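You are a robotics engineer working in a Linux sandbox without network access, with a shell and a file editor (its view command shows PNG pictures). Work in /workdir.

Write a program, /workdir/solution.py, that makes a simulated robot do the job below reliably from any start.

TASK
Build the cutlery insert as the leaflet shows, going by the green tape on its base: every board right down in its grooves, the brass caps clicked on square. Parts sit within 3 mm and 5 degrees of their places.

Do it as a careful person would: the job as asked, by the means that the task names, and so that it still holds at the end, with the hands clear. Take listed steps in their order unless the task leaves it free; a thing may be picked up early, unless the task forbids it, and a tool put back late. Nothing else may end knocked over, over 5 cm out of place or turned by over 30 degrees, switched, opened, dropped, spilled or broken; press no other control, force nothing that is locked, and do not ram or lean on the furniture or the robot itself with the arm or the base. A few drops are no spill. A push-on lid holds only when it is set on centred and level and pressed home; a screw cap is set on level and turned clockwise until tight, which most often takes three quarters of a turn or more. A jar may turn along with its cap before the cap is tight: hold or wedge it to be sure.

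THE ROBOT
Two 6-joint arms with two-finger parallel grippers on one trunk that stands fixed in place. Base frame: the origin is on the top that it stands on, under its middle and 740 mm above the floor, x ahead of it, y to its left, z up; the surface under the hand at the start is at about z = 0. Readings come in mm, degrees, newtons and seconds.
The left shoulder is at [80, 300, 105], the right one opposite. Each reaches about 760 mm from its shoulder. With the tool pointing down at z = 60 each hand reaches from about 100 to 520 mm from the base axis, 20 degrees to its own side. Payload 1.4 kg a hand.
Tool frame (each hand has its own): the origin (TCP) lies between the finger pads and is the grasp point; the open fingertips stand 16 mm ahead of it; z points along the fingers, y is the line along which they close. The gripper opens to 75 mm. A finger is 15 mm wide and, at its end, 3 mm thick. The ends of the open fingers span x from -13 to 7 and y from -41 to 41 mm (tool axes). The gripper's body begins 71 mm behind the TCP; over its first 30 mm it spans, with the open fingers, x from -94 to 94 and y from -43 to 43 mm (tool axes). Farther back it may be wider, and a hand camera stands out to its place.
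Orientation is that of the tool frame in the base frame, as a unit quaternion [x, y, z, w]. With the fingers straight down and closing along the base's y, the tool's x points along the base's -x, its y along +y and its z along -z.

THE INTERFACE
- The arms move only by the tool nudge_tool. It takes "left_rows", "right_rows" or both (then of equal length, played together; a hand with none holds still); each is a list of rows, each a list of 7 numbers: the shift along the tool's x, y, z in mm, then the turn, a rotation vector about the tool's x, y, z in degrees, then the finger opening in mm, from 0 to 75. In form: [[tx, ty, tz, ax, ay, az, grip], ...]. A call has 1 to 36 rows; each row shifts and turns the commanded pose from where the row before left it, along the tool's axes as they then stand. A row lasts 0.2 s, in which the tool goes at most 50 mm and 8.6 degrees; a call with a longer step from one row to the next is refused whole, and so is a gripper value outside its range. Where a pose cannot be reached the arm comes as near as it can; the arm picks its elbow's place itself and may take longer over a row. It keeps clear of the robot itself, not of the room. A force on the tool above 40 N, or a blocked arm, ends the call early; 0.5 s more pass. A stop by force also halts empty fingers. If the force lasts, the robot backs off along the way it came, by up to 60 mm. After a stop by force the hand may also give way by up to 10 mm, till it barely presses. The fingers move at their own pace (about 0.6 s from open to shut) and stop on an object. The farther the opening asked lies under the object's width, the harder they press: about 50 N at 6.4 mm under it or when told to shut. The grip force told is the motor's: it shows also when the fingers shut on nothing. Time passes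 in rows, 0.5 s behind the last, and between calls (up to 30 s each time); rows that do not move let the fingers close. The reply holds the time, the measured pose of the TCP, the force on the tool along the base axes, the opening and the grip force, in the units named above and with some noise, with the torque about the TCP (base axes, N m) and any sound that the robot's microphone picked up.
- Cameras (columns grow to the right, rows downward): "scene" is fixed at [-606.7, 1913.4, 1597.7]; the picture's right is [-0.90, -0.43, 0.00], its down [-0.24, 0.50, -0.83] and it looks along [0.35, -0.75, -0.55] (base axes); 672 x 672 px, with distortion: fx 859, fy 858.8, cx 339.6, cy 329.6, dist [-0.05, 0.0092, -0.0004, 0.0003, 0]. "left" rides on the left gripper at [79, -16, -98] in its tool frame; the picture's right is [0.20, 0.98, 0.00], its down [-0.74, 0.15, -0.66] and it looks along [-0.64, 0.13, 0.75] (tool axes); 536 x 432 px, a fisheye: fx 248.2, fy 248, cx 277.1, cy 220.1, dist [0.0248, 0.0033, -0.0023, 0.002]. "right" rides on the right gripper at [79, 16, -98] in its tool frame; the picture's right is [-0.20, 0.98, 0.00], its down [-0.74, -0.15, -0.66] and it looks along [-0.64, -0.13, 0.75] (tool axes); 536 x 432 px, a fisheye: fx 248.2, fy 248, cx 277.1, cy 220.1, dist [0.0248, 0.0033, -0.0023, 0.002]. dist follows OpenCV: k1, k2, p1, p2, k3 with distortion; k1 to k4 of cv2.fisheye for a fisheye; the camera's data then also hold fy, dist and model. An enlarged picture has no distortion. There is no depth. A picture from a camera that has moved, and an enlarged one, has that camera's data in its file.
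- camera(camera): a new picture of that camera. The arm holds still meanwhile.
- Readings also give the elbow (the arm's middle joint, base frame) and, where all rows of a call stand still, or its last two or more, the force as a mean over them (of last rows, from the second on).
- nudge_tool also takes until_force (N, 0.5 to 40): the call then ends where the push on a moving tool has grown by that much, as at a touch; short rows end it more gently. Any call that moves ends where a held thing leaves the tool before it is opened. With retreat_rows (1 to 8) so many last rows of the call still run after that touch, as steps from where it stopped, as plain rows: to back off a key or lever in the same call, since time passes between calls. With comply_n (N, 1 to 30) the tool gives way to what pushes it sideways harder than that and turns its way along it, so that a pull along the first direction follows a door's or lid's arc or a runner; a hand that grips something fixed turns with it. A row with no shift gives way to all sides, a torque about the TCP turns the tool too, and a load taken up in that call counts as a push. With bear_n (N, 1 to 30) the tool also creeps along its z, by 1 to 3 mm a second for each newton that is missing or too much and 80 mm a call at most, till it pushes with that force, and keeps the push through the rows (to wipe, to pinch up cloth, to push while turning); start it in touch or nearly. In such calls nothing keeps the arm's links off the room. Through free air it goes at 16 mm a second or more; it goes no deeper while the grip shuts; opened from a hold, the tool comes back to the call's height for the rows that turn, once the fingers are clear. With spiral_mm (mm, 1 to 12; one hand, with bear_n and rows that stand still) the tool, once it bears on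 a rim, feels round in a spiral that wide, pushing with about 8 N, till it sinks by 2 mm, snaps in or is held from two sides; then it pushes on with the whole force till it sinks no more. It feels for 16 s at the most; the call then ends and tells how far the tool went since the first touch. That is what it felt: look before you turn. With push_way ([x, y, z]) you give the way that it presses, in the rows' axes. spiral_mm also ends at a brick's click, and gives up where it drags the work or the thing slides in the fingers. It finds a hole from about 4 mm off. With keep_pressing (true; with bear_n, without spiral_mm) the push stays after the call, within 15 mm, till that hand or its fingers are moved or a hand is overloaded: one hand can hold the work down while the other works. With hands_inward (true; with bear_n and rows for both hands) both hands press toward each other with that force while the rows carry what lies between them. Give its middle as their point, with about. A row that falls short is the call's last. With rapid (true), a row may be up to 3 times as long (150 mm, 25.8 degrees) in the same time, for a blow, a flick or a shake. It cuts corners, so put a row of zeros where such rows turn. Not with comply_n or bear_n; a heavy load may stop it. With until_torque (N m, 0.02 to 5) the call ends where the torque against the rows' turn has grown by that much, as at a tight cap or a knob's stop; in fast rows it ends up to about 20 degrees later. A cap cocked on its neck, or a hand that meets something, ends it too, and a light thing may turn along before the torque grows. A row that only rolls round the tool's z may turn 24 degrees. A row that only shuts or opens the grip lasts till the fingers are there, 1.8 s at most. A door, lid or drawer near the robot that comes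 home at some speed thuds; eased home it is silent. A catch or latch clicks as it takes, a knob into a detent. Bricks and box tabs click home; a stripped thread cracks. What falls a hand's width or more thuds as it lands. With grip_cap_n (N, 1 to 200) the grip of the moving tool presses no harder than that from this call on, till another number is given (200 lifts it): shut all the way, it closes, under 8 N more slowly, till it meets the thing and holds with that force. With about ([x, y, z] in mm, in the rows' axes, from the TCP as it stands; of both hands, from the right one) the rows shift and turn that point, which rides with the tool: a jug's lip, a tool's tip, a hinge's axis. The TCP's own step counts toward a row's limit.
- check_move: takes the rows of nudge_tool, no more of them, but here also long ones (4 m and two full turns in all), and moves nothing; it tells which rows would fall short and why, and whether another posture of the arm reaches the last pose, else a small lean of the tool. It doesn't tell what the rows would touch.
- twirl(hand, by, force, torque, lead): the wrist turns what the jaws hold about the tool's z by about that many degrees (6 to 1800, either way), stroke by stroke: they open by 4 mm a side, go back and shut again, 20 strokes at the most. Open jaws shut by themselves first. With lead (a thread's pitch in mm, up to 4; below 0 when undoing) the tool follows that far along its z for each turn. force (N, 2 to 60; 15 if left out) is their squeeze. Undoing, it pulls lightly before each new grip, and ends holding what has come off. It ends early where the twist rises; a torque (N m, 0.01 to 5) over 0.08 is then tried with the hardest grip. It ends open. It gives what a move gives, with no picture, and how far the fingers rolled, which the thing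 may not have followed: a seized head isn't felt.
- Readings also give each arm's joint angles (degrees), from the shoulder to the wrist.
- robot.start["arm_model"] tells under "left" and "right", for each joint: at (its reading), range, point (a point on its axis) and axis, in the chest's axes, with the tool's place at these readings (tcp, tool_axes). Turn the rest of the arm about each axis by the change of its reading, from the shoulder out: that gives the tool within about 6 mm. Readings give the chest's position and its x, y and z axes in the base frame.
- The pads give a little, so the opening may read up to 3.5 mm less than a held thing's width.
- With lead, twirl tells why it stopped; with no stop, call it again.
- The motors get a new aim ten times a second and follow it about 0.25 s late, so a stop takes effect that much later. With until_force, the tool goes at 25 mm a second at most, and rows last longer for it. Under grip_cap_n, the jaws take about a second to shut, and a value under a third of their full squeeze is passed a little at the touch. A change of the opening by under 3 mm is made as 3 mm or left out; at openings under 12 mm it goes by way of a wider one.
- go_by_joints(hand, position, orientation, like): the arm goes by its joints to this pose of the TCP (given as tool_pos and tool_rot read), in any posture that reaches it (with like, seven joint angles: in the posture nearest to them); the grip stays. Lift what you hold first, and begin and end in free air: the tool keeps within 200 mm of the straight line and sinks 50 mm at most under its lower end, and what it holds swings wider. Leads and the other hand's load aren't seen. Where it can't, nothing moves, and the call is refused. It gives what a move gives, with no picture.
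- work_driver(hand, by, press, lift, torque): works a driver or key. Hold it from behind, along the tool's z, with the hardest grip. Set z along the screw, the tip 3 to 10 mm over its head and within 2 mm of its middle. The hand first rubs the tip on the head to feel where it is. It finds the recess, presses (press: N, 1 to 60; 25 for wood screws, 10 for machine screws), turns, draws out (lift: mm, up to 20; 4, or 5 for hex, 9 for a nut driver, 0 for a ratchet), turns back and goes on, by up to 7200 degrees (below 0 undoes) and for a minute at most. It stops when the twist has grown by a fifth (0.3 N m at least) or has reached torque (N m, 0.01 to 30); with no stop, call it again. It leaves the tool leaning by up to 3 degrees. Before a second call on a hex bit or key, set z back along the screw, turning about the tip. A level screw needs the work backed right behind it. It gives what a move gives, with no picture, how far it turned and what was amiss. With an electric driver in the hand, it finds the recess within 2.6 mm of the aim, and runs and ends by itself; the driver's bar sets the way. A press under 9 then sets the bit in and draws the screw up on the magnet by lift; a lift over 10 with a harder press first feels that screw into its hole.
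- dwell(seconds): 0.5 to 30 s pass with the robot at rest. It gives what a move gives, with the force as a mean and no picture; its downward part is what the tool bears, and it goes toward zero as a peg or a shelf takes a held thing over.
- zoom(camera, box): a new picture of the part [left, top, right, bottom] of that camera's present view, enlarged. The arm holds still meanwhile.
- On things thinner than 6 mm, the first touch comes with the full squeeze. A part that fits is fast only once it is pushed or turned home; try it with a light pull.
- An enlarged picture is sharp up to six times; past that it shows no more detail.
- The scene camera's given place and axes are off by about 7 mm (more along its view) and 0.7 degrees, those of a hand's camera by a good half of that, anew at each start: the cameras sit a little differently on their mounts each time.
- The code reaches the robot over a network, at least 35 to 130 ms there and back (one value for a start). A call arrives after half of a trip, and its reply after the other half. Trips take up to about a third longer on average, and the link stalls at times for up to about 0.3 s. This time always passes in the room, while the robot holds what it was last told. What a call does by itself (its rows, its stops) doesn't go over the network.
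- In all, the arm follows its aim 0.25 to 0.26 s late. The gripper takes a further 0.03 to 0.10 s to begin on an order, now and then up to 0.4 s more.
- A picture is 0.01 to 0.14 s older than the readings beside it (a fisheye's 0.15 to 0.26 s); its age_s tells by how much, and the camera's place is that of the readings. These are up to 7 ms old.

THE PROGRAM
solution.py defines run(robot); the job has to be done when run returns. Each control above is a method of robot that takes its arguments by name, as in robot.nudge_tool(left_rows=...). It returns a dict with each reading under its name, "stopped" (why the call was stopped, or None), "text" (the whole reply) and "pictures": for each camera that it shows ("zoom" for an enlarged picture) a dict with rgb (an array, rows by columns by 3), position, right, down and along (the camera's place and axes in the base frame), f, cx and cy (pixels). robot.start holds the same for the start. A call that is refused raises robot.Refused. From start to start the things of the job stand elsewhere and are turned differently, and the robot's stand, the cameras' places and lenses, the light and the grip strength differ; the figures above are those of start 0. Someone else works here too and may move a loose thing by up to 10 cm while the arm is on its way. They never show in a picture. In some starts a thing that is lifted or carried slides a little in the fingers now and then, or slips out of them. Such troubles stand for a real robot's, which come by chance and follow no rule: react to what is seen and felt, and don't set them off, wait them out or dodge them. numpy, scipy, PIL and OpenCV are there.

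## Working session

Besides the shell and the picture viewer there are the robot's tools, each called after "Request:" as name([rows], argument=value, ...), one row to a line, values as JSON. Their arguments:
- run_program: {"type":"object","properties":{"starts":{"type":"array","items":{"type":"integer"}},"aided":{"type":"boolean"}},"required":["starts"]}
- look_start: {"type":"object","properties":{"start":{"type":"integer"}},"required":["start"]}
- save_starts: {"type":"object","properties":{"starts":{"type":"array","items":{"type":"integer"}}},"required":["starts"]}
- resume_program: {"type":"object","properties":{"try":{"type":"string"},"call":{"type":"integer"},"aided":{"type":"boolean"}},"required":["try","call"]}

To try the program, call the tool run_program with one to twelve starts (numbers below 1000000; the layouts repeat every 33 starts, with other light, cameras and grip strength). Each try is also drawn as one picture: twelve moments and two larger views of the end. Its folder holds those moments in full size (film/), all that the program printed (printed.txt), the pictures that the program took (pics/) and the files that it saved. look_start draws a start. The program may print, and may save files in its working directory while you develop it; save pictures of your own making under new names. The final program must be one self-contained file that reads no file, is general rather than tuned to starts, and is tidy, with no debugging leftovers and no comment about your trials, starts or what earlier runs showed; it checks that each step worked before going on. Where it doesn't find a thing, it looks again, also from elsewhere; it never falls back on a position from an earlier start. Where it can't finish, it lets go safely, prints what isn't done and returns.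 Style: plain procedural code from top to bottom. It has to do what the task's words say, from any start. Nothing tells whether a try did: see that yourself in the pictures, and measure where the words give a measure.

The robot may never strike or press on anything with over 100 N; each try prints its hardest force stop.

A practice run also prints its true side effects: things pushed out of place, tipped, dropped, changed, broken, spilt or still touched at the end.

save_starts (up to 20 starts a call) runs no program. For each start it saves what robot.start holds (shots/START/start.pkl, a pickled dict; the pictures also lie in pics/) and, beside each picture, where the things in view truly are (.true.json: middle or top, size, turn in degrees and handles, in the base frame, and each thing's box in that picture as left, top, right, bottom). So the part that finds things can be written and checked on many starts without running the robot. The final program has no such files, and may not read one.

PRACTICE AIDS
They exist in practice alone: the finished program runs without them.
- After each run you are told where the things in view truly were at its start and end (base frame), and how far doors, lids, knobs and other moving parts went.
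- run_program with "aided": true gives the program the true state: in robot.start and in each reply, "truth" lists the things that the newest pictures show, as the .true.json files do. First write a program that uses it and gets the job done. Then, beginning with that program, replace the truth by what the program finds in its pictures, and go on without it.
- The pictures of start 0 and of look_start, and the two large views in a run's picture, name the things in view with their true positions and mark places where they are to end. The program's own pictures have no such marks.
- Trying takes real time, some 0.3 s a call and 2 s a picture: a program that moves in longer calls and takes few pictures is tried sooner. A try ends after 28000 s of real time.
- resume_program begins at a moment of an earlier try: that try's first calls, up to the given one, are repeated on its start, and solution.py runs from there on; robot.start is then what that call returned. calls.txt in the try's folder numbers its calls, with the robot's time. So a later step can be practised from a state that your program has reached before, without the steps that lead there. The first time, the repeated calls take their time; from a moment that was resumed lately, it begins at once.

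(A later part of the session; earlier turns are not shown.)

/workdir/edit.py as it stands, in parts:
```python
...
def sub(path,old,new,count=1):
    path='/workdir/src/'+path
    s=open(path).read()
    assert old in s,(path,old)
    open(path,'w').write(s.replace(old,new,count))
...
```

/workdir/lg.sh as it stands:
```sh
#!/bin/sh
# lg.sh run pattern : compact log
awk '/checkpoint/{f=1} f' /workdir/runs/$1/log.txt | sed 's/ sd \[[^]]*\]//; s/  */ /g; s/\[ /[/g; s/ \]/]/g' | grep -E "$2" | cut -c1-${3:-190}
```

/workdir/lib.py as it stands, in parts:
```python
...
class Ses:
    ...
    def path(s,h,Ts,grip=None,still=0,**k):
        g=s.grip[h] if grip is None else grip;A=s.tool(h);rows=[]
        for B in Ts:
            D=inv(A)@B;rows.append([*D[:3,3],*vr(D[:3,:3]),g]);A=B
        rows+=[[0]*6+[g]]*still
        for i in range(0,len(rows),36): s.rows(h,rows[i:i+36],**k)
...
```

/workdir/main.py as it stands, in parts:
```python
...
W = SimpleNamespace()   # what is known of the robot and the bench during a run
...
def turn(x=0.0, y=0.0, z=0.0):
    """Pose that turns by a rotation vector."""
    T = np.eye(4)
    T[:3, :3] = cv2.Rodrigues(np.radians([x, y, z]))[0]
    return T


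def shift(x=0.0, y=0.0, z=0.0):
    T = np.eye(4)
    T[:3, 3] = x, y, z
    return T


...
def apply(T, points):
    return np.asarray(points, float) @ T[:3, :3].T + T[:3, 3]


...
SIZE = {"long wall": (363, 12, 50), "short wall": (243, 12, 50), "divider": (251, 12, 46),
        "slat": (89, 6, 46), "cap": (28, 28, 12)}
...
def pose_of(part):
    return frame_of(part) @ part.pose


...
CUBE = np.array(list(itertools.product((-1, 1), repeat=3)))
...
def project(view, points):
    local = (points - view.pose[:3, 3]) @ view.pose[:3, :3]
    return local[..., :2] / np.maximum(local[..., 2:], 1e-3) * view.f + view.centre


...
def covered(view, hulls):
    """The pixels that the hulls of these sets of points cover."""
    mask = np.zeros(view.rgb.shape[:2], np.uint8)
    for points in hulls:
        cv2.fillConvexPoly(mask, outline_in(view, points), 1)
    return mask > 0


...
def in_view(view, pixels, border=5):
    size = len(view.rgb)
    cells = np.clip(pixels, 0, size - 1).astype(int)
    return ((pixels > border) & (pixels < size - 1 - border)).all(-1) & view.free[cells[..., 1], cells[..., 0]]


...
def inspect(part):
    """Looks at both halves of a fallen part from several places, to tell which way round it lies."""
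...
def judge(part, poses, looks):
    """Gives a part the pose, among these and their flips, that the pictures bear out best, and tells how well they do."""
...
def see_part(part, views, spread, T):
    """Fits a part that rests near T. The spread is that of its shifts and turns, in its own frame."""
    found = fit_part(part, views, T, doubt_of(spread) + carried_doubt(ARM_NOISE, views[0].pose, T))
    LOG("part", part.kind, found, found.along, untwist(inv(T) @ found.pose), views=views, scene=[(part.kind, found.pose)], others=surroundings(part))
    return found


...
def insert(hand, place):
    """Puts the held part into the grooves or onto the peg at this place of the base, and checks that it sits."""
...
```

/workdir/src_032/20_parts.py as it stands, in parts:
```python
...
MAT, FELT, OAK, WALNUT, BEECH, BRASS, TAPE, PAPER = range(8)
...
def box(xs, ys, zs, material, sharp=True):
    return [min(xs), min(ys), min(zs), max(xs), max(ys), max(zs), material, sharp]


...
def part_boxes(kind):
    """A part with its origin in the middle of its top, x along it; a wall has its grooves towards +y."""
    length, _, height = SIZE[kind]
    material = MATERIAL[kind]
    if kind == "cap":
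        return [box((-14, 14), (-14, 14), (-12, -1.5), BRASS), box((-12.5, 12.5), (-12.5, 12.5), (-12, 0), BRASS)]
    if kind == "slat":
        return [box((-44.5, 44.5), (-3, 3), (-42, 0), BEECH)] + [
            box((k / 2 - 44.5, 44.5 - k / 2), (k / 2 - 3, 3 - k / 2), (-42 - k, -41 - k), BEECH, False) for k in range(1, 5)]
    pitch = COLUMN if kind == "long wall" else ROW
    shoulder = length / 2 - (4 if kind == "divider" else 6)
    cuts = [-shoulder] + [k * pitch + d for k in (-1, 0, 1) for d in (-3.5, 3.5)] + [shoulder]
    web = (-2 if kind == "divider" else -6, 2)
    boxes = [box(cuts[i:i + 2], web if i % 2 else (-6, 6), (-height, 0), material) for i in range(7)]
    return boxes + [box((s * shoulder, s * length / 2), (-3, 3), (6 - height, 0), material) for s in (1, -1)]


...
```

```bash
cd /workdir
ls runs/033_start0/dump | grep inspect | tr '\n' ' '; echo; ls runs/033_start14/dump | grep inspect | tr '\n' ' '; echo; ./lg.sh 033_start0 " inspect| fallen" 170 | head -60
```

```text
inspect1006.pkl inspect1364.pkl inspect1370.pkl inspect1381.pkl inspect1405.pkl inspect1595.pkl inspect1614.pkl inspect1618.pkl inspect1622.pkl inspect1901.pkl inspect1912.pkl inspect1920.pkl inspect1927.pkl inspect2127.pkl inspect2134.pkl inspect2140.pkl inspect2144.pkl inspect2374.pkl inspect2381.pkl inspect2388.pkl inspect2395.pkl inspect400.pkl inspect408.pkl inspect415.pkl inspect437.pkl inspect554.pkl inspect563.pkl inspect566.pkl inspect574.pkl inspect774.pkl inspect793.pkl inspect797.pkl inspect799.pkl inspect969.pkl inspect972.pkl inspect983.pkl 
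inspect1061.pkl inspect1063.pkl inspect1067.pkl inspect1076.pkl inspect1273.pkl inspect1282.pkl inspect1290.pkl inspect1299.pkl inspect1403.pkl inspect1411.pkl inspect1414.pkl inspect1418.pkl inspect1542.pkl inspect1547.pkl inspect1550.pkl inspect1558.pkl inspect1743.pkl inspect1746.pkl inspect1751.pkl inspect1754.pkl inspect2072.pkl inspect2077.pkl inspect2082.pkl inspect2085.pkl inspect2144.pkl inspect2152.pkl inspect2157.pkl inspect2164.pkl inspect378.pkl inspect386.pkl inspect389.pkl inspect398.pkl inspect663.pkl inspect666.pkl inspect676.pkl inspect679.pkl inspect800.pkl inspect803.pkl inspect810.pkl inspect814.pkl 
438 inspect ((0.8068940080725147), (0.7211655550575798)) [0.75 0.45 0.68 0.73] [0. 0.03 0.29 0.72 0.08 -0.21 0.67 0.33]
438 inspect ((0.26472669289474565), (0.23585623642055298)) [0.16 0.16 0.16 0.39] [0.02 0.03 0.31 0.71 0.11 -0.23 0.67 0.33]
438 inspect ((0.23555430827043183), (0.2302395206731983)) [0.15 0.19 0.17 0.33] [0. -0.68 0.13 0.23 0.18 0.07 0.23 0.21]
438 inspect ((0.6303688319722321), (0.6263512338810974)) [0.65 0.46 0.62 0.61] [-0.25 -0.7 0.27 0.21 0.08 0.05 0.22 0.23]
438 fallen long wall [378.88 53.08 28.27] [0.02 -0.54 0.84] 176.11
575 inspect ((0.5492784908545865), (0.557117450868885)) [0.53 0.57 0.47 0.58] [-0.04 -0.32 -0.03 0.14 0.17 -0.06 -0.04 -0.05]
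575 inspect ((0.5062172973720603), (0.527250387228288)) [0.64 0.37 0.36 0.57] [-0.03 -0.54 -0.07 0.21 -0.02 -0.06 -0.01 -0.12]
575 inspect ((0.6321278698944041), (0.5484996458220697)) [0.65 0.39 0.38 0.61] [0.16 0.14 -0.09 0.73 -0.01 0.75 0.56 0.21]
575 inspect ((0.6485912081201352), (0.5626956554538786)) [0.52 0.57 0.47 0.6] [0.07 -0.01 -0.07 0.73 0.07 0.75 0.43 0.48]
575 fallen long wall [373.41 82.42 22.64] [-0.02 1. 0.] -12.15
800 inspect ((0.9242381429257295), (0.7785841655381082)) [0.74 0.74 0.82 0.78] [-0.08 0.56 0.47 0.43 0.26 0.41 0.19 0.76]
800 inspect ((0.5746096484899311), (0.46444885055347335)) [0.44 0.38 0.32 0.57] [0.16 0.54 0.57 0.56 0.34 0.41 0.44 0.77]
800 inspect ((0.366834864926664), (0.3969249454551971)) [0.4 0.31 0.31 0.48] [-0.23 -0.3 -0.26 0.09 0.19 -0.01 -0.51 -0.19]
800 inspect ((0.6531525576316897), (0.7541338021688802)) [0.72 0.67 0.82 0.72] [-0.52 -0.32 -0.54 -0.06 0.15 -0.01 -0.67 -0.17]
800 fallen long wall [266.41 -165.76 31.92] [0. -0.01 1.] 86.19
1006 inspect ((0.5337558474771448), (0.5482658520452759)) [0.43 0.64 0.57 0.25] [0.31 -0.11 0.08 -0.02 -0.13 -0.1 -0.54 0.08]
1006 inspect ((0.12181833408521707), (0.1364860477612027)) [0.13 0.13 0.16 0.11] [0.32 -0.11 0.07 -0.02 -0.29 -0.29 -0.72 -0.69]
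1006 inspect ((0.09723535385018474), (0.12978269598414302)) [0.12 0.11 0.16 0.11] [-0.9 -0.74 -0.8 -0.58 0.03 -0.84 -0.02 -0.15]
1006 inspect ((0.33258257968902366), (0.4780126241139799)) [0.38 0.55 0.5 0.23] [-0.84 -0.85 -0.55 -0.58 0.1 -0.84 -0.74 -0.58]
1006 fallen long wall [375.35 103.8 24.16] [0.03 -0.99 -0.17] 167.35
1405 inspect ((0.5152247864506938), (0.5899745248824136)) [0.6 0.55 0.59 0.58] [0.13 -0.28 -0.4 -0.33 -0.41 -0.29 -0.2 -0.25]
1405 inspect ((0.42607450802726565), (0.48715202069821895)) [0.39 0.4 0.62 0.45] [-0.08 -0.28 -0.4 -0.32 -0.26 -0.27 -0.19 -0.2]
1405 inspect ((0.6295881872343584), (0.5661848874542659)) [0.38 0.53 0.64 0.52] [-0.05 -0.21 0.77 0.32 0.02 -0.1 0.71 0.32]
1405 inspect ((0.6800941473540084), (0.6065869112730551)) [0.59 0.58 0.61 0.62] [-0.06 -0.18 0.78 0.34 0.03 -0.08 0.74 0.36]
1405 fallen short wall [335.42 160.8 27.65] [-0. 1. -0.02] -9.19
1623 inspect ((0.6419388746520137), (0.6876467804711369)) [0.61 0.68 0.76 0.62] [-0.27 -0.17 -0.27 -0.29 0.27 -0.05 -0.1 -0.19]
1623 inspect ((0.13322668428359116), (0.13898215721887378)) [0.13 0.13 0.11 0.16] [-0.27 -0.17 -0.28 -0.24 0.47 0.1 -0.08 -0.18]
1623 inspect ((0.1338588450091854), (0.1422715902501579)) [0.14 0.13 0.11 0.16] [-0.04 -0.13 -0.11 -0.15 -0.36 0.01 -0.01 -0.15]
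1623 inspect ((0.6404496415975005), (0.6851886600626328)) [0.63 0.68 0.74 0.63] [-0.04 -0.13 -0.11 -0.16 -0.43 0. -0.01 -0.16]
1623 fallen short wall [378.55 -129.86 14.] [-0. -1. -0.] 85.72
1927 inspect ((0.3261461418962631), (0.41931606132602467)) [0.43 0.42 0.1 0.4] [-0.46 -0.41 -0.5 -0.07 -0.79 -0.71 -0.12 -0.5]
1927 inspect ((0.09084961954803572), (0.12414449794845861)) [0.12 0.13 0.04 0.13] [-0.6 -0.39 -0.52 -0.46 -0.79 -0.71 -0.19 -0.63]
1927 inspect ((0.05812421735477538), (0.1012506098796399)) [0.11 0.1 0.03 0.09] [-0.85 -0.86 -0.62 -0.83 -0.83 -1.07 -0.92 -0.83]
1927 inspect ((0.24013778730449192), (0.40167661987851067)) [0.41 0.41 0.09 0.38] [-0.85 -0.85 -0.64 -0.46 -0.83 -1.07 -0.89 -0.84]
1927 fallen short wall [327.97 273.88 26.24] [-0.02 -0.95 -0.32] 5.81
2144 inspect ((0.7055031118603183), (0.6808474124869878)) [0.68 0.65 0.67 0.69] [0.16 0.07 0.19 0.33 0.06 -0.16 -0.07 -0.01]
2144 inspect ((0.6140343544232737), (0.6884985307863053)) [0.66 0.59 0.68 0.72] [-0.17 -0.23 -0.12 -0.21 -0.08 -0.43 -0.24 -0.25]
2144 fallen divider [34.56 -551.9 6.] [-0. -1. 0.] 81.11
2396 inspect ((0.6445335551151815), (0.5730328541429377)) [0.61 0.58 0.52 0.39] [0.57 0.49 0.45 0.3 -0.01 0.12 0.07 0.]
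2396 inspect ((0.45025938611333677), (0.5146770238207419)) [0.52 0.53 0.49 0.35] [-0.11 -0.08 0.17 -0.53 -0.44 -0.24 -0.32 -0.47]
2396 fallen divider [298.23 -425.38 32.25] [-0.05 0.2 0.98] 175.73
```

```bash
cd /workdir && cat > /tmp/ends.py <<'E'
import sys,pickle,cv2,numpy as np,glob
sys.path.insert(0,'/workdir')
import main as M, dev
from main import *
def case(run,ts):
    looks=[]
    for t in ts:
        views,truth,d=pickle.load(open('/workdir/runs/%s/dump/inspect%d.pkl'%(run,t),'rb'));looks.append(views)
    vars(W).update(d)
    return W.parts[-1],looks
if __name__=='__main__':
    rows=[]
    for run,ts in (('033_start0',(969,972,983,1006)),('033_start0',(1595,1614,1618,1622)),('033_start14',(378,386,389,398))):
        part,looks=case(run,ts);T=pose_of(part);L=SIZE[part.kind][0]/2;row=[]
        for views in looks:
            for v,s in zip(views,(-1,1)):
                pts=project(v,apply(T,list(itertools.product((s*L,s*(L-20)),(-6,6),(0,-50)))))
                c=pts.mean(0);h=max(np.ptp(pts,axis=0).max()*0.7,20)
                Mx=np.array([[100/h,0,100-c[0]*100/h],[0,100/h,100-c[1]*100/h]])
                im=cv2.warpAffine(v.rgb[...,::-1].copy(),Mx,(200,200),flags=cv2.INTER_CUBIC)
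                p=project(v,apply(T,[(s*(L-20),0,-50)]))[0];cv2.circle(im,tuple((Mx@[*p,1]).astype(int).tolist()),3,(0,0,255),-1)
                row.append(im)
        rows.append(np.hstack(row))
    cv2.imwrite('/tmp/m.png',np.vstack(rows))
E
python /tmp/ends.py
```

```text
(no output)
```

View /tmp/m.png

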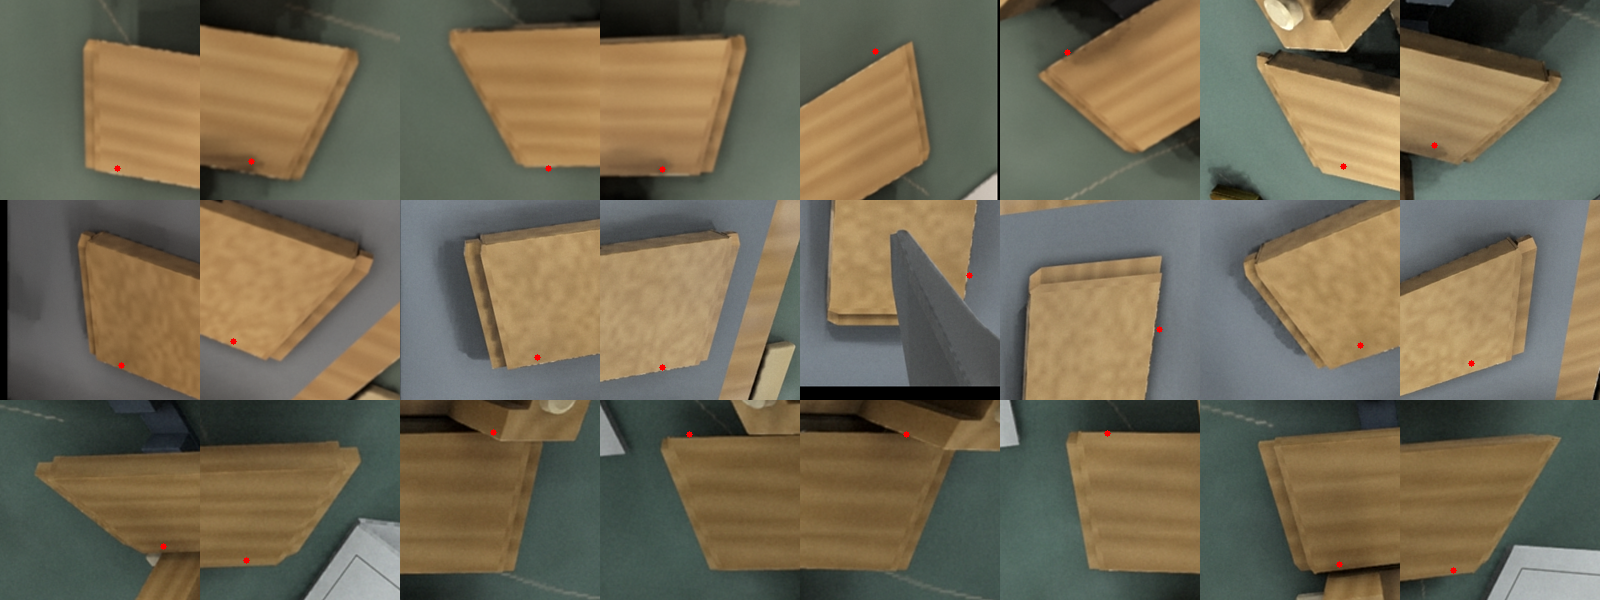

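```bash
cd /workdir && cat > /tmp/e2.py <<'E'
import sys; sys.path.insert(0,'/workdir')
from edit import *
sub('20_parts.py','''    if kind == "slat":
        return [box((-44.5, 44.5), (-3, 3), (-42, 0), BEECH)] + [
            box((k / 2 - 44.5, 44.5 - k / 2), (k / 2 - 3, 3 - k / 2), (-42 - k, -41 - k), BEECH, False) for k in range(1, 5)]
''','''    core = [box((k / 2 - length / 2, length / 2 - k / 2), (k / 2 - 3, 3 - k / 2), (4 - height - k, 5 - height - k), material, False)
            for k in range(1, 5)]
    if kind == "slat":
        return [box((-44.5, 44.5), (-3, 3), (-42, 0), BEECH)] + core
''') if False else None
E
cat > /tmp/f1.py <<'E'
import sys,pickle,cv2,numpy as np,glob,re,os
sys.path.insert(0,'/workdir');sys.path.insert(0,'/tmp')
import main as M, dev
from main import *
from ends import case
os.chdir('/tmp');dev.SAVE[0]=False
cases=[]
for run in ('033_start0','033_start14','031_start7'):
    ts=sorted(int(re.findall(r'inspect(\d+)',f)[0]) for f in glob.glob('/workdir/runs/%s/dump/inspect*.pkl'%run))
    for i in range(0,len(ts),4):
        part,looks=case(run,ts[i:i+4])
        if part.kind=='cap': continue
        judge(part,[pose_of(part)],looks);T=pose_of(part)
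        fits=[see_part(part,views,(2,2,2,2,1,1),T) for views in looks]
        cases.append((run,ts[i+3],part,looks,[(f.pose,f.quality) for f in fits],{k:v for k,v in vars(W).items()}))
        print(run,ts[i+3],part.kind,np.round([f.quality for f in fits],2),flush=True)
pickle.dump(cases,open('/tmp/footcases.pkl','wb'))
E
time python /tmp/f1.py
```

```text
033_start0 437 long wall [0.74 0.46 0.68 0.61]
033_start0 574 long wall [0.53 0.56 0.48 0.61]
033_start0 799 long wall [0.75 0.74 0.82 0.78]
033_start0 1006 long wall [0.46 0.7  0.57 0.35]
033_start0 1405 short wall [0.59 0.58 0.36 0.63]
033_start0 1622 short wall [0.61 0.69 0.76 0.62]
033_start0 1927 short wall [0.43 0.43 0.1  0.41]
033_start0 2144 divider [0.69 0.65 0.67 0.69]
033_start0 2395 divider [0.61 0.58 0.52 0.39]
033_start14 398 long wall [0.15 0.55 0.72 0.63]
033_start14 679 long wall [0.61 0.65 0.82 0.85]
033_start14 814 short wall [0.85 0.8  0.86 0.85]
033_start14 1076 short wall [0.92 0.92 0.95 0.87]
033_start14 1299 divider [0.58 0.67 0.7  0.6 ]
033_start14 1418 divider [0.76 0.88 0.89 0.78]
033_start14 1558 divider [0.84 0.81 0.82 0.71]
033_start14 1754 slat [0.99 1.   0.97 0.92]
033_start14 2085 slat [1.   0.97 1.   0.96]
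033_start14 2164 slat [0.86 1.   0.88 1.  ]Traceback (most recent call last):
  File "/tmp/f1.py", line 13, in <module>
    judge(part,[pose_of(part)],looks);T=pose_of(part)
    ~~~~~^^^^^^^^^^^^^^^^^^^^^^^^^^^^
  File "/workdir/main.py", line 1344, in judge
    fits = [see_part(part, views, (2, 2, 2, 2, 2, 2) if part.kind == "cap" else (2, 2, 2, 2, 1, 1), start @ flip)
            ~~~~~~~~^^^^^^^^^^^^^^^^^^^^^^^^^^^^^^^^^^^^^^^^^^^^^^^^^^^^^^^^^^^^^^^^^^^^^^^^^^^^^^^^^^^^^^^^^^^^^
  File "/workdir/main.py", line 1480, in see_part
    found = fit_part(part, views, T, doubt_of(spread) + carried_doubt(ARM_NOISE, views[0].pose, T))
  File "/workdir/main.py", line 1468, in fit_part
    others = surroundings(part)
  File "/workdir/main.py", line 1463, in surroundings
    return [("base", base_pose())] + leaflet() + scenery(other for other in W.parts if other is not part)
                                     ~~~~~~~^^
  File "/workdir/main.py", line 284, in leaflet
    return [("leaflet", base_pose() @ T) for T in W.leaflet]
                        ~~~~~~~~~~~~^~~
ValueError: setting an array element with a sequence. The requested array has an inhomogeneous shape after 1 dimensions. The detected shape was (2,) + inhomogeneous part.

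real	0m32.433s
user	0m31.885s
sys	0m0.493s
```

```bash
cd /workdir && sed -i "s/,'031_start7')/)/" /tmp/f1.py && python /tmp/f1.py >/dev/null && cat > /tmp/f2.py <<'E'
import sys,pickle,cv2,numpy as np
sys.path.insert(0,'/workdir')
import main as M, dev
from main import *
DBG=[]
def bluntness(kind, view, T):
    """From -1 to 1: whether a board's corner at the origin of T, with the board towards -x and -z, looks blunt or sharp."""
    f = 4 * apply(inv(view.pose), T[:3, 3])[2]
    middle = project(view, T[:3, 3])
    crop = SimpleNamespace(pose=view.pose, f=f, centre=40 - (middle - view.centre) * f / view.f)
    grid = middle + (np.dstack(np.meshgrid(range(80), range(80))) - 40) * view.f / f
    crop.rgb = cv2.remap(view.rgb, np.float32(grid), None, cv2.INTER_LINEAR)
    if not in_view(view, grid[8:-8, 8:-8], 1).all():
        return 0
    tongue = {"slat": 0, "divider": 4}.get(kind, 6)
    body = CUBE * (10, SIZE[kind][1] / 2, 10) - (10 + (tongue or 4), 0, 10)
    sharp = CUBE * (10, 3, 10) - (10, 0, 10)
    blunt = np.vstack([sharp - (0, 0, 4), sharp * (1, 1 / 3, 1) - (2, 0, 0)])
    masks = [np.float32(covered(crop, [apply(T, body), apply(T, points)])) for points in (blunt, sharp)]
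    red, _, blue = np.moveaxis(cv2.GaussianBlur(np.float32(crop.rgb), (0, 0), 1) + 8, 2, 0)
    warmth = np.log(red / blue)
    inside, outside = (np.median(warmth[ndimage.binary_erosion(m, iterations=3, border_value=1)]) for m in (masks[0] > 0, masks[1] == 0))
    if not inside - outside > 0.2:
        return 0
    wood = np.clip((warmth - outside) / (inside - outside), 0, 1)
    blur = max(1.0, 0.8 * f / view.f)
    errors = [cv2.matchTemplate(wood, cv2.GaussianBlur(m, (0, 0), blur)[8:-8, 8:-8], cv2.TM_SQDIFF).min() for m in masks]
    DBG.append(np.vstack([crop.rgb[...,::-1],np.uint8(255*np.dstack([wood,wood,(masks[0]+masks[1])/2]))]))
    return (errors[1] - errors[0]) / (min(errors) + 20)
def foot(part,view,T):
    L,_,H=SIZE[part.kind];s=[]
    for yaw in (0,180):
        E=T@turn(z=yaw)@shift(L/2)
        s+= [bluntness(part.kind,view,E@shift(z=-H)@turn(x=180)),-bluntness(part.kind,view,E)]
    return s
if __name__=='__main__':
  rows=[]
  for run,t,part,looks,fits,d in pickle.load(open('/tmp/footcases.pkl','rb')):
    vars(W).update(d);DBG.clear()
    s=[np.array([foot(part,v,T) for v in views]) for views,(T,q) in zip(looks,fits)]
    print(run,t,part.kind,'%.2f'%np.sum(s),np.round([x.sum() for x in s],2),'n',np.count_nonzero(s),'neg',(np.array(s)<-0.02).sum(),'pos',(np.array(s)>0.02).sum())
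    rows.append(np.hstack((DBG+[np.zeros((160,80,3),np.uint8)]*16)[:16]))
  cv2.imwrite('/tmp/m.png',np.vstack([rows[i] for i in (3,5,6,7,16)]))
E
python /tmp/f2.py 2>&1 | grep -v Warn
```

```text
033_start0 437 long wall -2.68 [-0.17 -0.48 -1.91 -0.13] n 14 neg 8 pos 4
033_start0 574 long wall 8.04 [2.   1.96 2.19 1.89] n 13 neg 0 pos 13
033_start0 799 long wall 2.44 [0.13 1.53 0.69 0.09] n 8 neg 2 pos 5
033_start0 1006 long wall -5.41 [ 1.59 -0.18 -2.32 -4.51] n 16 neg 12 pos 4
033_start0 1405 short wall 7.04 [ 2.52  2.65 -0.05  1.91] n 11 neg 1 pos 10
033_start0 1622 short wall -15.63 [-3.4  -3.73 -3.18 -5.33] n 15 neg 15 pos 0
033_start0 1927 short wall 9.47 [2.55 2.2  1.38 3.34] n 13 neg 1 pos 12
033_start0 2144 divider 14.33 [4.06 4.58 3.23 2.45] n 16 neg 2 pos 14
033_start0 2395 divider 18.82 [4.24 3.15 5.79 5.64] n 15 neg 0 pos 14
033_start14 398 long wall 5.69 [-0.07  1.14  2.89  1.72] n 10 neg 3 pos 6
033_start14 679 long wall 5.44 [0.9  2.02 1.33 1.18] n 13 neg 0 pos 10
033_start14 814 short wall 17.86 [4.63 4.06 3.52 5.65] n 16 neg 0 pos 16
033_start14 1076 short wall 12.72 [3.76 2.09 2.43 4.44] n 14 neg 1 pos 10
033_start14 1299 divider 21.70 [3.72 6.11 6.86 5.01] n 16 neg 2 pos 13
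033_start14 1418 divider 19.07 [5.2  5.09 3.3  5.49] n 15 neg 0 pos 13
033_start14 1558 divider 10.95 [3.12 2.2  2.64 2.99] n 16 neg 2 pos 14
033_start14 1754 slat 10.77 [2.99 1.49 3.64 2.65] n 12 neg 0 pos 12
033_start14 2085 slat 24.83 [3.78 9.68 5.36 6.01] n 18 neg 2 pos 16
033_start14 2164 slat 17.16 [5.21 2.59 6.26 3.1 ] n 16 neg 1 pos 15
```

```bash
cd /workdir; ls; wc -l src/*.py
```

```text
__pycache__
bench.py
build.sh
dev.py
edit.py
final.py
final_032.py
lg.sh
lib.py
main.py
mont.py
pics
runs
shots
sm.sh
sol_drop.py
sol_full.py
solution.py
src
src_017
src_021
src_024
src_027
src_031
src_032
start0
strip.py
vis.py
   150 src/10_head.py
   138 src/20_parts.py
   248 src/30_vision.py
    98 src/35_space.py
   179 src/40_motion.py
   129 src/50_calibrate.py
   246 src/55_find.py
   166 src/56_fallen.py
   103 src/58_look.py
   343 src/60_handle.py
   151 src/70_plan.py
    89 src/80_mend.py
   115 src/90_run.py
  2155 total
```

```bash
cd /workdir; cat src/56_fallen.py; cat /tmp/f2.py; cat /tmp/f1.py
```

```text
# ---------------------------------------------------------------- finding a part that lies anyhow

def clues(view, part=None):
    """A picture as evidence of a part: 1 for wood or brass that nothing else explains, -1 for neither."""
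    warm = materials(view)[1]
    pixels = np.argwhere(np.ones(warm[::4, ::4].shape))[:, ::-1] * 4 + 1.5
    depth, colour, _ = cast(view, pixels, surroundings(part))
    ways = rays(view, pixels)
    cleats = footprint("base", base_pose(), 28) & ~footprint("base", base_pose(), 0)
    bench = under(view.pose[:3, 3] - ways * view.pose[2, 3] / np.minimum(ways[:, 2:], -1e-3), W.bench & ~cleats)
    known = np.where(np.isfinite(depth), colour[:, 0] > colour[:, 1] - 0.01, ~bench)
    known = np.kron(ndimage.maximum_filter(known.reshape(warm[::4, ::4].shape), 3), np.ones((4, 4), bool))
    return cv2.GaussianBlur(np.float32(np.where(warm, 1, -1) * (view.free & ~known)), (0, 0), 1.2)


def silhouette_match(views, evidence, kind, middles, turns):
    """For each pose: the evidence that the part would cover in the pictures, per area of its largest face."""
    size = np.array(SIZE[kind], float)
    score = np.zeros(len(middles))
    for axis in range(3):
        counts = np.where(np.arange(3) == axis, 1, np.clip(size ** 0.6, 2, 14).astype(int))
        grid = np.array(list(itertools.product(*[(np.arange(n) + 0.5) / n - 0.5 for n in counts]))) * size
        points, normals = middles[:, None] + grid @ turns.transpose(0, 2, 1), turns[:, :, axis]
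        for view, layer in zip(views, evidence):
            sight_line = view.pose[:3, 3] - middles
            distance = norm(sight_line, axis=1)
            facing = (sight_line * normals).sum(1) / distance
            pixels = project(view, points + (normals * np.sign(facing)[:, None] * size[axis] / 2)[:, None])
            seen = cv2.remap(layer, np.float32(pixels), None, cv2.INTER_LINEAR).mean(1)
            score += seen * np.abs(facing) * size.min() / size[axis] * np.minimum(1, (300 / distance) ** 2)
    return score - 0.1 * np.maximum(np.abs(turns[:, 2]) @ size / 2 - middles[:, 2] - 2, 0)


def likely_poses(views, kind):
    """The poses at which a part's silhouette best covers what is unexplained in these pictures."""
    evidence = [clues(view) for view in views]
    seeds = np.zeros((0, 3))
    for z in (5, 25, 45, 62):
        votes = sum(np.nan_to_num(from_above(view, np.minimum(layer, 3 * layer), z)) for view, layer in zip(views, evidence))
        seeds = np.vstack([seeds, np.insert(GRID[votes > 1.2], 2, z, axis=1)])
    if not len(seeds):
        return []
    count, size = 9000, np.array(SIZE[kind])
    tilts = W.chance.normal(0, (40, 1500 / max(size[0], 60)), (count, 2)) * W.chance.integers(0, 2, (count, 2))
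    tilts[:, 0] += 90 * W.chance.integers(0, 2, count)
    turns = Rotation.from_euler("xyz", np.c_[tilts, W.chance.uniform(0, 180, count)], degrees=True).as_matrix()
    middles = W.chance.choice(seeds, count)
    middles[:, 2] = np.maximum(middles[:, 2], np.abs(turns[:, 2]) @ size / 2)
    best = np.argsort(-silhouette_match(views, evidence, kind, middles, turns))[:40]
    for scale in 0.87 ** np.arange(24):
        steps = W.chance.normal(0, scale, (len(best) * 30, 6)) * (W.chance.random((len(best) * 30, 6)) < 0.5)
        steps[::30] = 0
        turns, middles = turns[best].repeat(30, 0), middles[best].repeat(30, 0)
        middles += np.einsum("nij,nj->ni", turns, steps[:, :3] * (4 + size / 10))
        turns = turns @ Rotation.from_rotvec(steps[:, 3:] * (0.4, 12 / size[0], 12 / size[0])).as_matrix()
        score = silhouette_match(views, evidence, kind, middles, turns)
        best = score.reshape(-1, 30).argmax(1) + 30 * np.arange(len(best))
    poses = []
    for k in best[np.argsort(-score[best])]:
        T = shift(*middles[k]) @ turn(*Rotation.from_matrix(turns[k]).as_rotvec(degrees=True)) @ shift(z=size[2] / 2)
        if score[k] > 0.25 and all(norm(middles[k] - other[0]) + 40 * (1 - abs(turns[k, :, 1] @ other[1][:3, 1])) > 6 for other in poses):
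            LOG("silhouette", kind, score[k], middles[k], turns[k, 2])
            poses.append((middles[k], T))
    return [T for _, T in poses[:5]]


def outlined(part, views, T):
    """The pose near T at which a resting cap covers the most brass in the pictures from one place."""
    middle, evidence = apply(T, (0, 0, -SIZE["cap"][2] / 2)), [clues(view, part) for view in views]
    line_of_sight = middle - views[0].pose[:3, 3]
    moves = np.array([(12, 0, 0, 0), (0, 12, 0, 0), (*6 * line_of_sight / line_of_sight[2], 0), (0, 0, 0, 25)])
    best = np.zeros(4)
    for scale in 0.75 ** np.arange(11):
        trials = np.vstack([best, best + W.chance.normal(0, scale, (400, 4)) @ moves])
        turns = Rotation.from_euler("z", trials[:, 3:], degrees=True).as_matrix() @ T[:3, :3]
        score = silhouette_match(views, evidence, "cap", middle + trials[:, :3], turns)
        score *= (norm(line_of_sight) / norm(line_of_sight + trials[:, :3], axis=1)) ** 2
        best = trials[np.argmax(score - np.square(trials / (80, 80, 35, 500)).sum(1))]
    return upright(*middle + best[:3], best[3]) @ shift(*-middle) @ T


def flips(kind):
    """The ways in which a part can fill the same outline."""
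    return [overturned(kind, turn(x=x) @ turn(z=z)) for x in (0, 180) for z in (0, 180)[:1 + ("wall" in kind)]]


def find_fallen(views, kind):
    """Adds a missing part of this kind, however it lies, if these pictures show it."""
    part, fits = new_part(kind, np.eye(4)), []
    for T in likely_poses(views, kind):
        spread = (4, 3, 3, 6, *[min(600 / SIZE[kind][0], 8)] * 2)
        fits += [see_part(part, best_views(views, kind, T), spread, T @ flip) for flip in flips(kind)]
    found = max(fits, key=lambda found: found.quality * found.count ** 0.2, default=None)
    if found and found.quality > 0.3 and looks_like(views, kind, found.pose):
        part.pose = at_rest(kind, inv(base_pose()) @ found.pose)
        W.parts.append(part)
        return part


def at_rest(kind, T):
    """A measured pose, in the base's frame, laid flat on the bench or the felt where it nearly is so."""
    middle, axis = apply(T, (0, 0, -SIZE[kind][2] / 2)), np.argmax(np.abs(T[2, :3]))
    floor = FLOOR * (np.abs(middle[:2]) < (POST_X, POST_Y)).all()
    heights = np.sort(apply(T, corners(kind))[:, 2])[:4] - floor
    if np.abs(heights).max() > 6 or (axis == 2 and kind != "cap"):
        return T
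    level = turn(*np.degrees(np.cross(T[:3, axis], (0, 0, np.sign(T[2, axis])))))
    return shift(*middle[:2], floor + SIZE[kind][axis] / 2) @ level @ shift(*-middle) @ T


def foot_shows(part, view, T):
    """From -1 to 1: how well those edges show that tell a board's top from its foot."""
    edges = visible_edges(view, [(part.kind, T)], surroundings(part))
    x, _, z = np.abs(apply(inv(T @ shift(z=-SIZE[part.kind][2] / 2)), edges.points)).T
    weights = edges.weights * (x > SIZE[part.kind][0] / 2 - 7) * (z > SIZE[part.kind][2] / 2 - 7)
    return weights @ (2 * edge_evidence(view, edges, edges.pixels[None], 1.5)[0] - 1) / (weights.sum() + 2) if weights.any() else 0


def hole_shows(view, T):
    """From -1 to 1: whether a cap in this pose shows a hole in its underside, or none in its top."""
    eye = apply(inv(T), view.pose[:3, 3])
    facing = (eye[2] + 6) / norm(eye)
    x, y = np.mgrid[-8:8.1:0.5, -8:8.1:0.5]
    pixels = project(view, apply(T, np.dstack([x, y, np.full(x.shape, -12.0 * (facing < 0))])))
    face = np.log(cv2.remap(cv2.GaussianBlur(view.rgb, (0, 0), 1.2), np.float32(pixels), None, cv2.INTER_LINEAR) + 20.0)
    rough = np.percentile(norm(face - cv2.GaussianBlur(face, (0, 0), 3), axis=2)[np.hypot(x, y) < 7], 80)
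    LOG("hole", facing, rough)
    return np.clip(np.log(rough / 0.08 + 0.01), -1, 1) * np.clip(-2 * facing, -1, 1) * in_view(view, pixels).all() * (abs(facing) > 0.2)


def inspect(part):
    """Looks at both halves of a fallen part from several places, to tell which way round it lies."""
    kind, T = part.kind, pose_of(part)
    poses = [T]
    if kind == "cap":
        x, y, z = apply(T, (0, 0, -6))
        floor = max(z - np.abs(T[2, :3]) @ SIZE[kind] / 2 - 3, 0)
        poses += [upright(x, y, floor + 12, 0)] + [upright(x, y, floor + 14, yaw) @ turn(x=90) @ shift(z=6) for yaw in (0, 90)]
    looks = []
    for hand in visit(viewpoints(part_balls(kind, T)[:, :3], 4)):
        halves = [np.where(corners(kind) * (side, 0, 0) > 0, 0, corners(kind)) for side in (1, -1)]
        views = [shoot(hand, window_on(hand, apply(T, points), 18)) for points in ([corners(kind)] if kind == "cap" else halves)]
        DUMP(views, "inspect%d.pkl" % W.reading["t"])
        looks.append(views)
    return judge(part, poses, looks)


def judge(part, poses, looks):
    """Gives a part the pose, among these and their flips, that the pictures bear out best, and tells how well they do."""
    options = []
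    for T in poses:
        starts = [outlined(part, views, T) if part.kind == "cap" else T for views in looks]
        for flip in flips(part.kind):
            fits = [see_part(part, views, (2, 2, 2, 2, 2, 2) if part.kind == "cap" else (2, 2, 2, 2, 1, 1), start @ flip)
                    for views, start in zip(looks, starts)]
            signs = [hole_shows(view, found.pose) if part.kind == "cap" else foot_shows(part, view, found.pose)
                     for views, found in zip(looks, fits) for view in views]
            quality = np.mean(sorted(found.quality for found in fits)[-3:] or 0)
            options.append((quality * (1 + 0.5 * np.mean(signs or 0)), quality, max(fits, key=lambda found: found.quality, default=None)))
            LOG("inspect", options[-1][:2], np.array([found.quality for found in fits]), np.array(signs))
    _, quality, found = max(options, key=lambda option: option[0])
    if found:
        part.pose = at_rest(part.kind, inv(base_pose()) @ found.pose)
    return quality
import sys,pickle,cv2,numpy as np
sys.path.insert(0,'/workdir')
import main as M, dev
from main import *
DBG=[]
def bluntness(kind, view, T):
    """From -1 to 1: whether a board's corner at the origin of T, with the board towards -x and -z, looks blunt or sharp."""
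    f = 4 * apply(inv(view.pose), T[:3, 3])[2]
    middle = project(view, T[:3, 3])
    crop = SimpleNamespace(pose=view.pose, f=f, centre=40 - (middle - view.centre) * f / view.f)
    grid = middle + (np.dstack(np.meshgrid(range(80), range(80))) - 40) * view.f / f
    crop.rgb = cv2.remap(view.rgb, np.float32(grid), None, cv2.INTER_LINEAR)
    if not in_view(view, grid[8:-8, 8:-8], 1).all():
        return 0
    tongue = {"slat": 0, "divider": 4}.get(kind, 6)
    body = CUBE * (10, SIZE[kind][1] / 2, 10) - (10 + (tongue or 4), 0, 10)
    sharp = CUBE * (10, 3, 10) - (10, 0, 10)
    blunt = np.vstack([sharp - (0, 0, 4), sharp * (1, 1 / 3, 1) - (2, 0, 0)])
    masks = [np.float32(covered(crop, [apply(T, body), apply(T, points)])) for points in (blunt, sharp)]
    red, _, blue = np.moveaxis(cv2.GaussianBlur(np.float32(crop.rgb), (0, 0), 1) + 8, 2, 0)
    warmth = np.log(red / blue)
    inside, outside = (np.median(warmth[ndimage.binary_erosion(m, iterations=3, border_value=1)]) for m in (masks[0] > 0, masks[1] == 0))
    if not inside - outside > 0.2:
        return 0
    wood = np.clip((warmth - outside) / (inside - outside), 0, 1)
    blur = max(1.0, 0.8 * f / view.f)
    errors = [cv2.matchTemplate(wood, cv2.GaussianBlur(m, (0, 0), blur)[8:-8, 8:-8], cv2.TM_SQDIFF).min() for m in masks]
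    DBG.append(np.vstack([crop.rgb[...,::-1],np.uint8(255*np.dstack([wood,wood,(masks[0]+masks[1])/2]))]))
    return (errors[1] - errors[0]) / (min(errors) + 20)
def foot(part,view,T):
    L,_,H=SIZE[part.kind];s=[]
    for yaw in (0,180):
        E=T@turn(z=yaw)@shift(L/2)
        s+= [bluntness(part.kind,view,E@shift(z=-H)@turn(x=180)),-bluntness(part.kind,view,E)]
    return s
if __name__=='__main__':
  rows=[]
  for run,t,part,looks,fits,d in pickle.load(open('/tmp/footcases.pkl','rb')):
    vars(W).update(d);DBG.clear()
    s=[np.array([foot(part,v,T) for v in views]) for views,(T,q) in zip(looks,fits)]
    print(run,t,part.kind,'%.2f'%np.sum(s),np.round([x.sum() for x in s],2),'n',np.count_nonzero(s),'neg',(np.array(s)<-0.02).sum(),'pos',(np.array(s)>0.02).sum())
    rows.append(np.hstack((DBG+[np.zeros((160,80,3),np.uint8)]*16)[:16]))
  cv2.imwrite('/tmp/m.png',np.vstack([rows[i] for i in (3,5,6,7,16)]))
import sys,pickle,cv2,numpy as np,glob,re,os
sys.path.insert(0,'/workdir');sys.path.insert(0,'/tmp')
import main as M, dev
from main import *
from ends import case
os.chdir('/tmp');dev.SAVE[0]=False
cases=[]
for run in ('033_start0','033_start14'):
    ts=sorted(int(re.findall(r'inspect(\d+)',f)[0]) for f in glob.glob('/workdir/runs/%s/dump/inspect*.pkl'%run))
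    for i in range(0,len(ts),4):
        part,looks=case(run,ts[i:i+4])
        if part.kind=='cap': continue
        judge(part,[pose_of(part)],looks);T=pose_of(part)
        fits=[see_part(part,views,(2,2,2,2,1,1),T) for views in looks]
        cases.append((run,ts[i+3],part,looks,[(f.pose,f.quality) for f in fits],{k:v for k,v in vars(W).items()}))
        print(run,ts[i+3],part.kind,np.round([f.quality for f in fits],2),flush=True)
pickle.dump(cases,open('/tmp/footcases.pkl','wb'))
```

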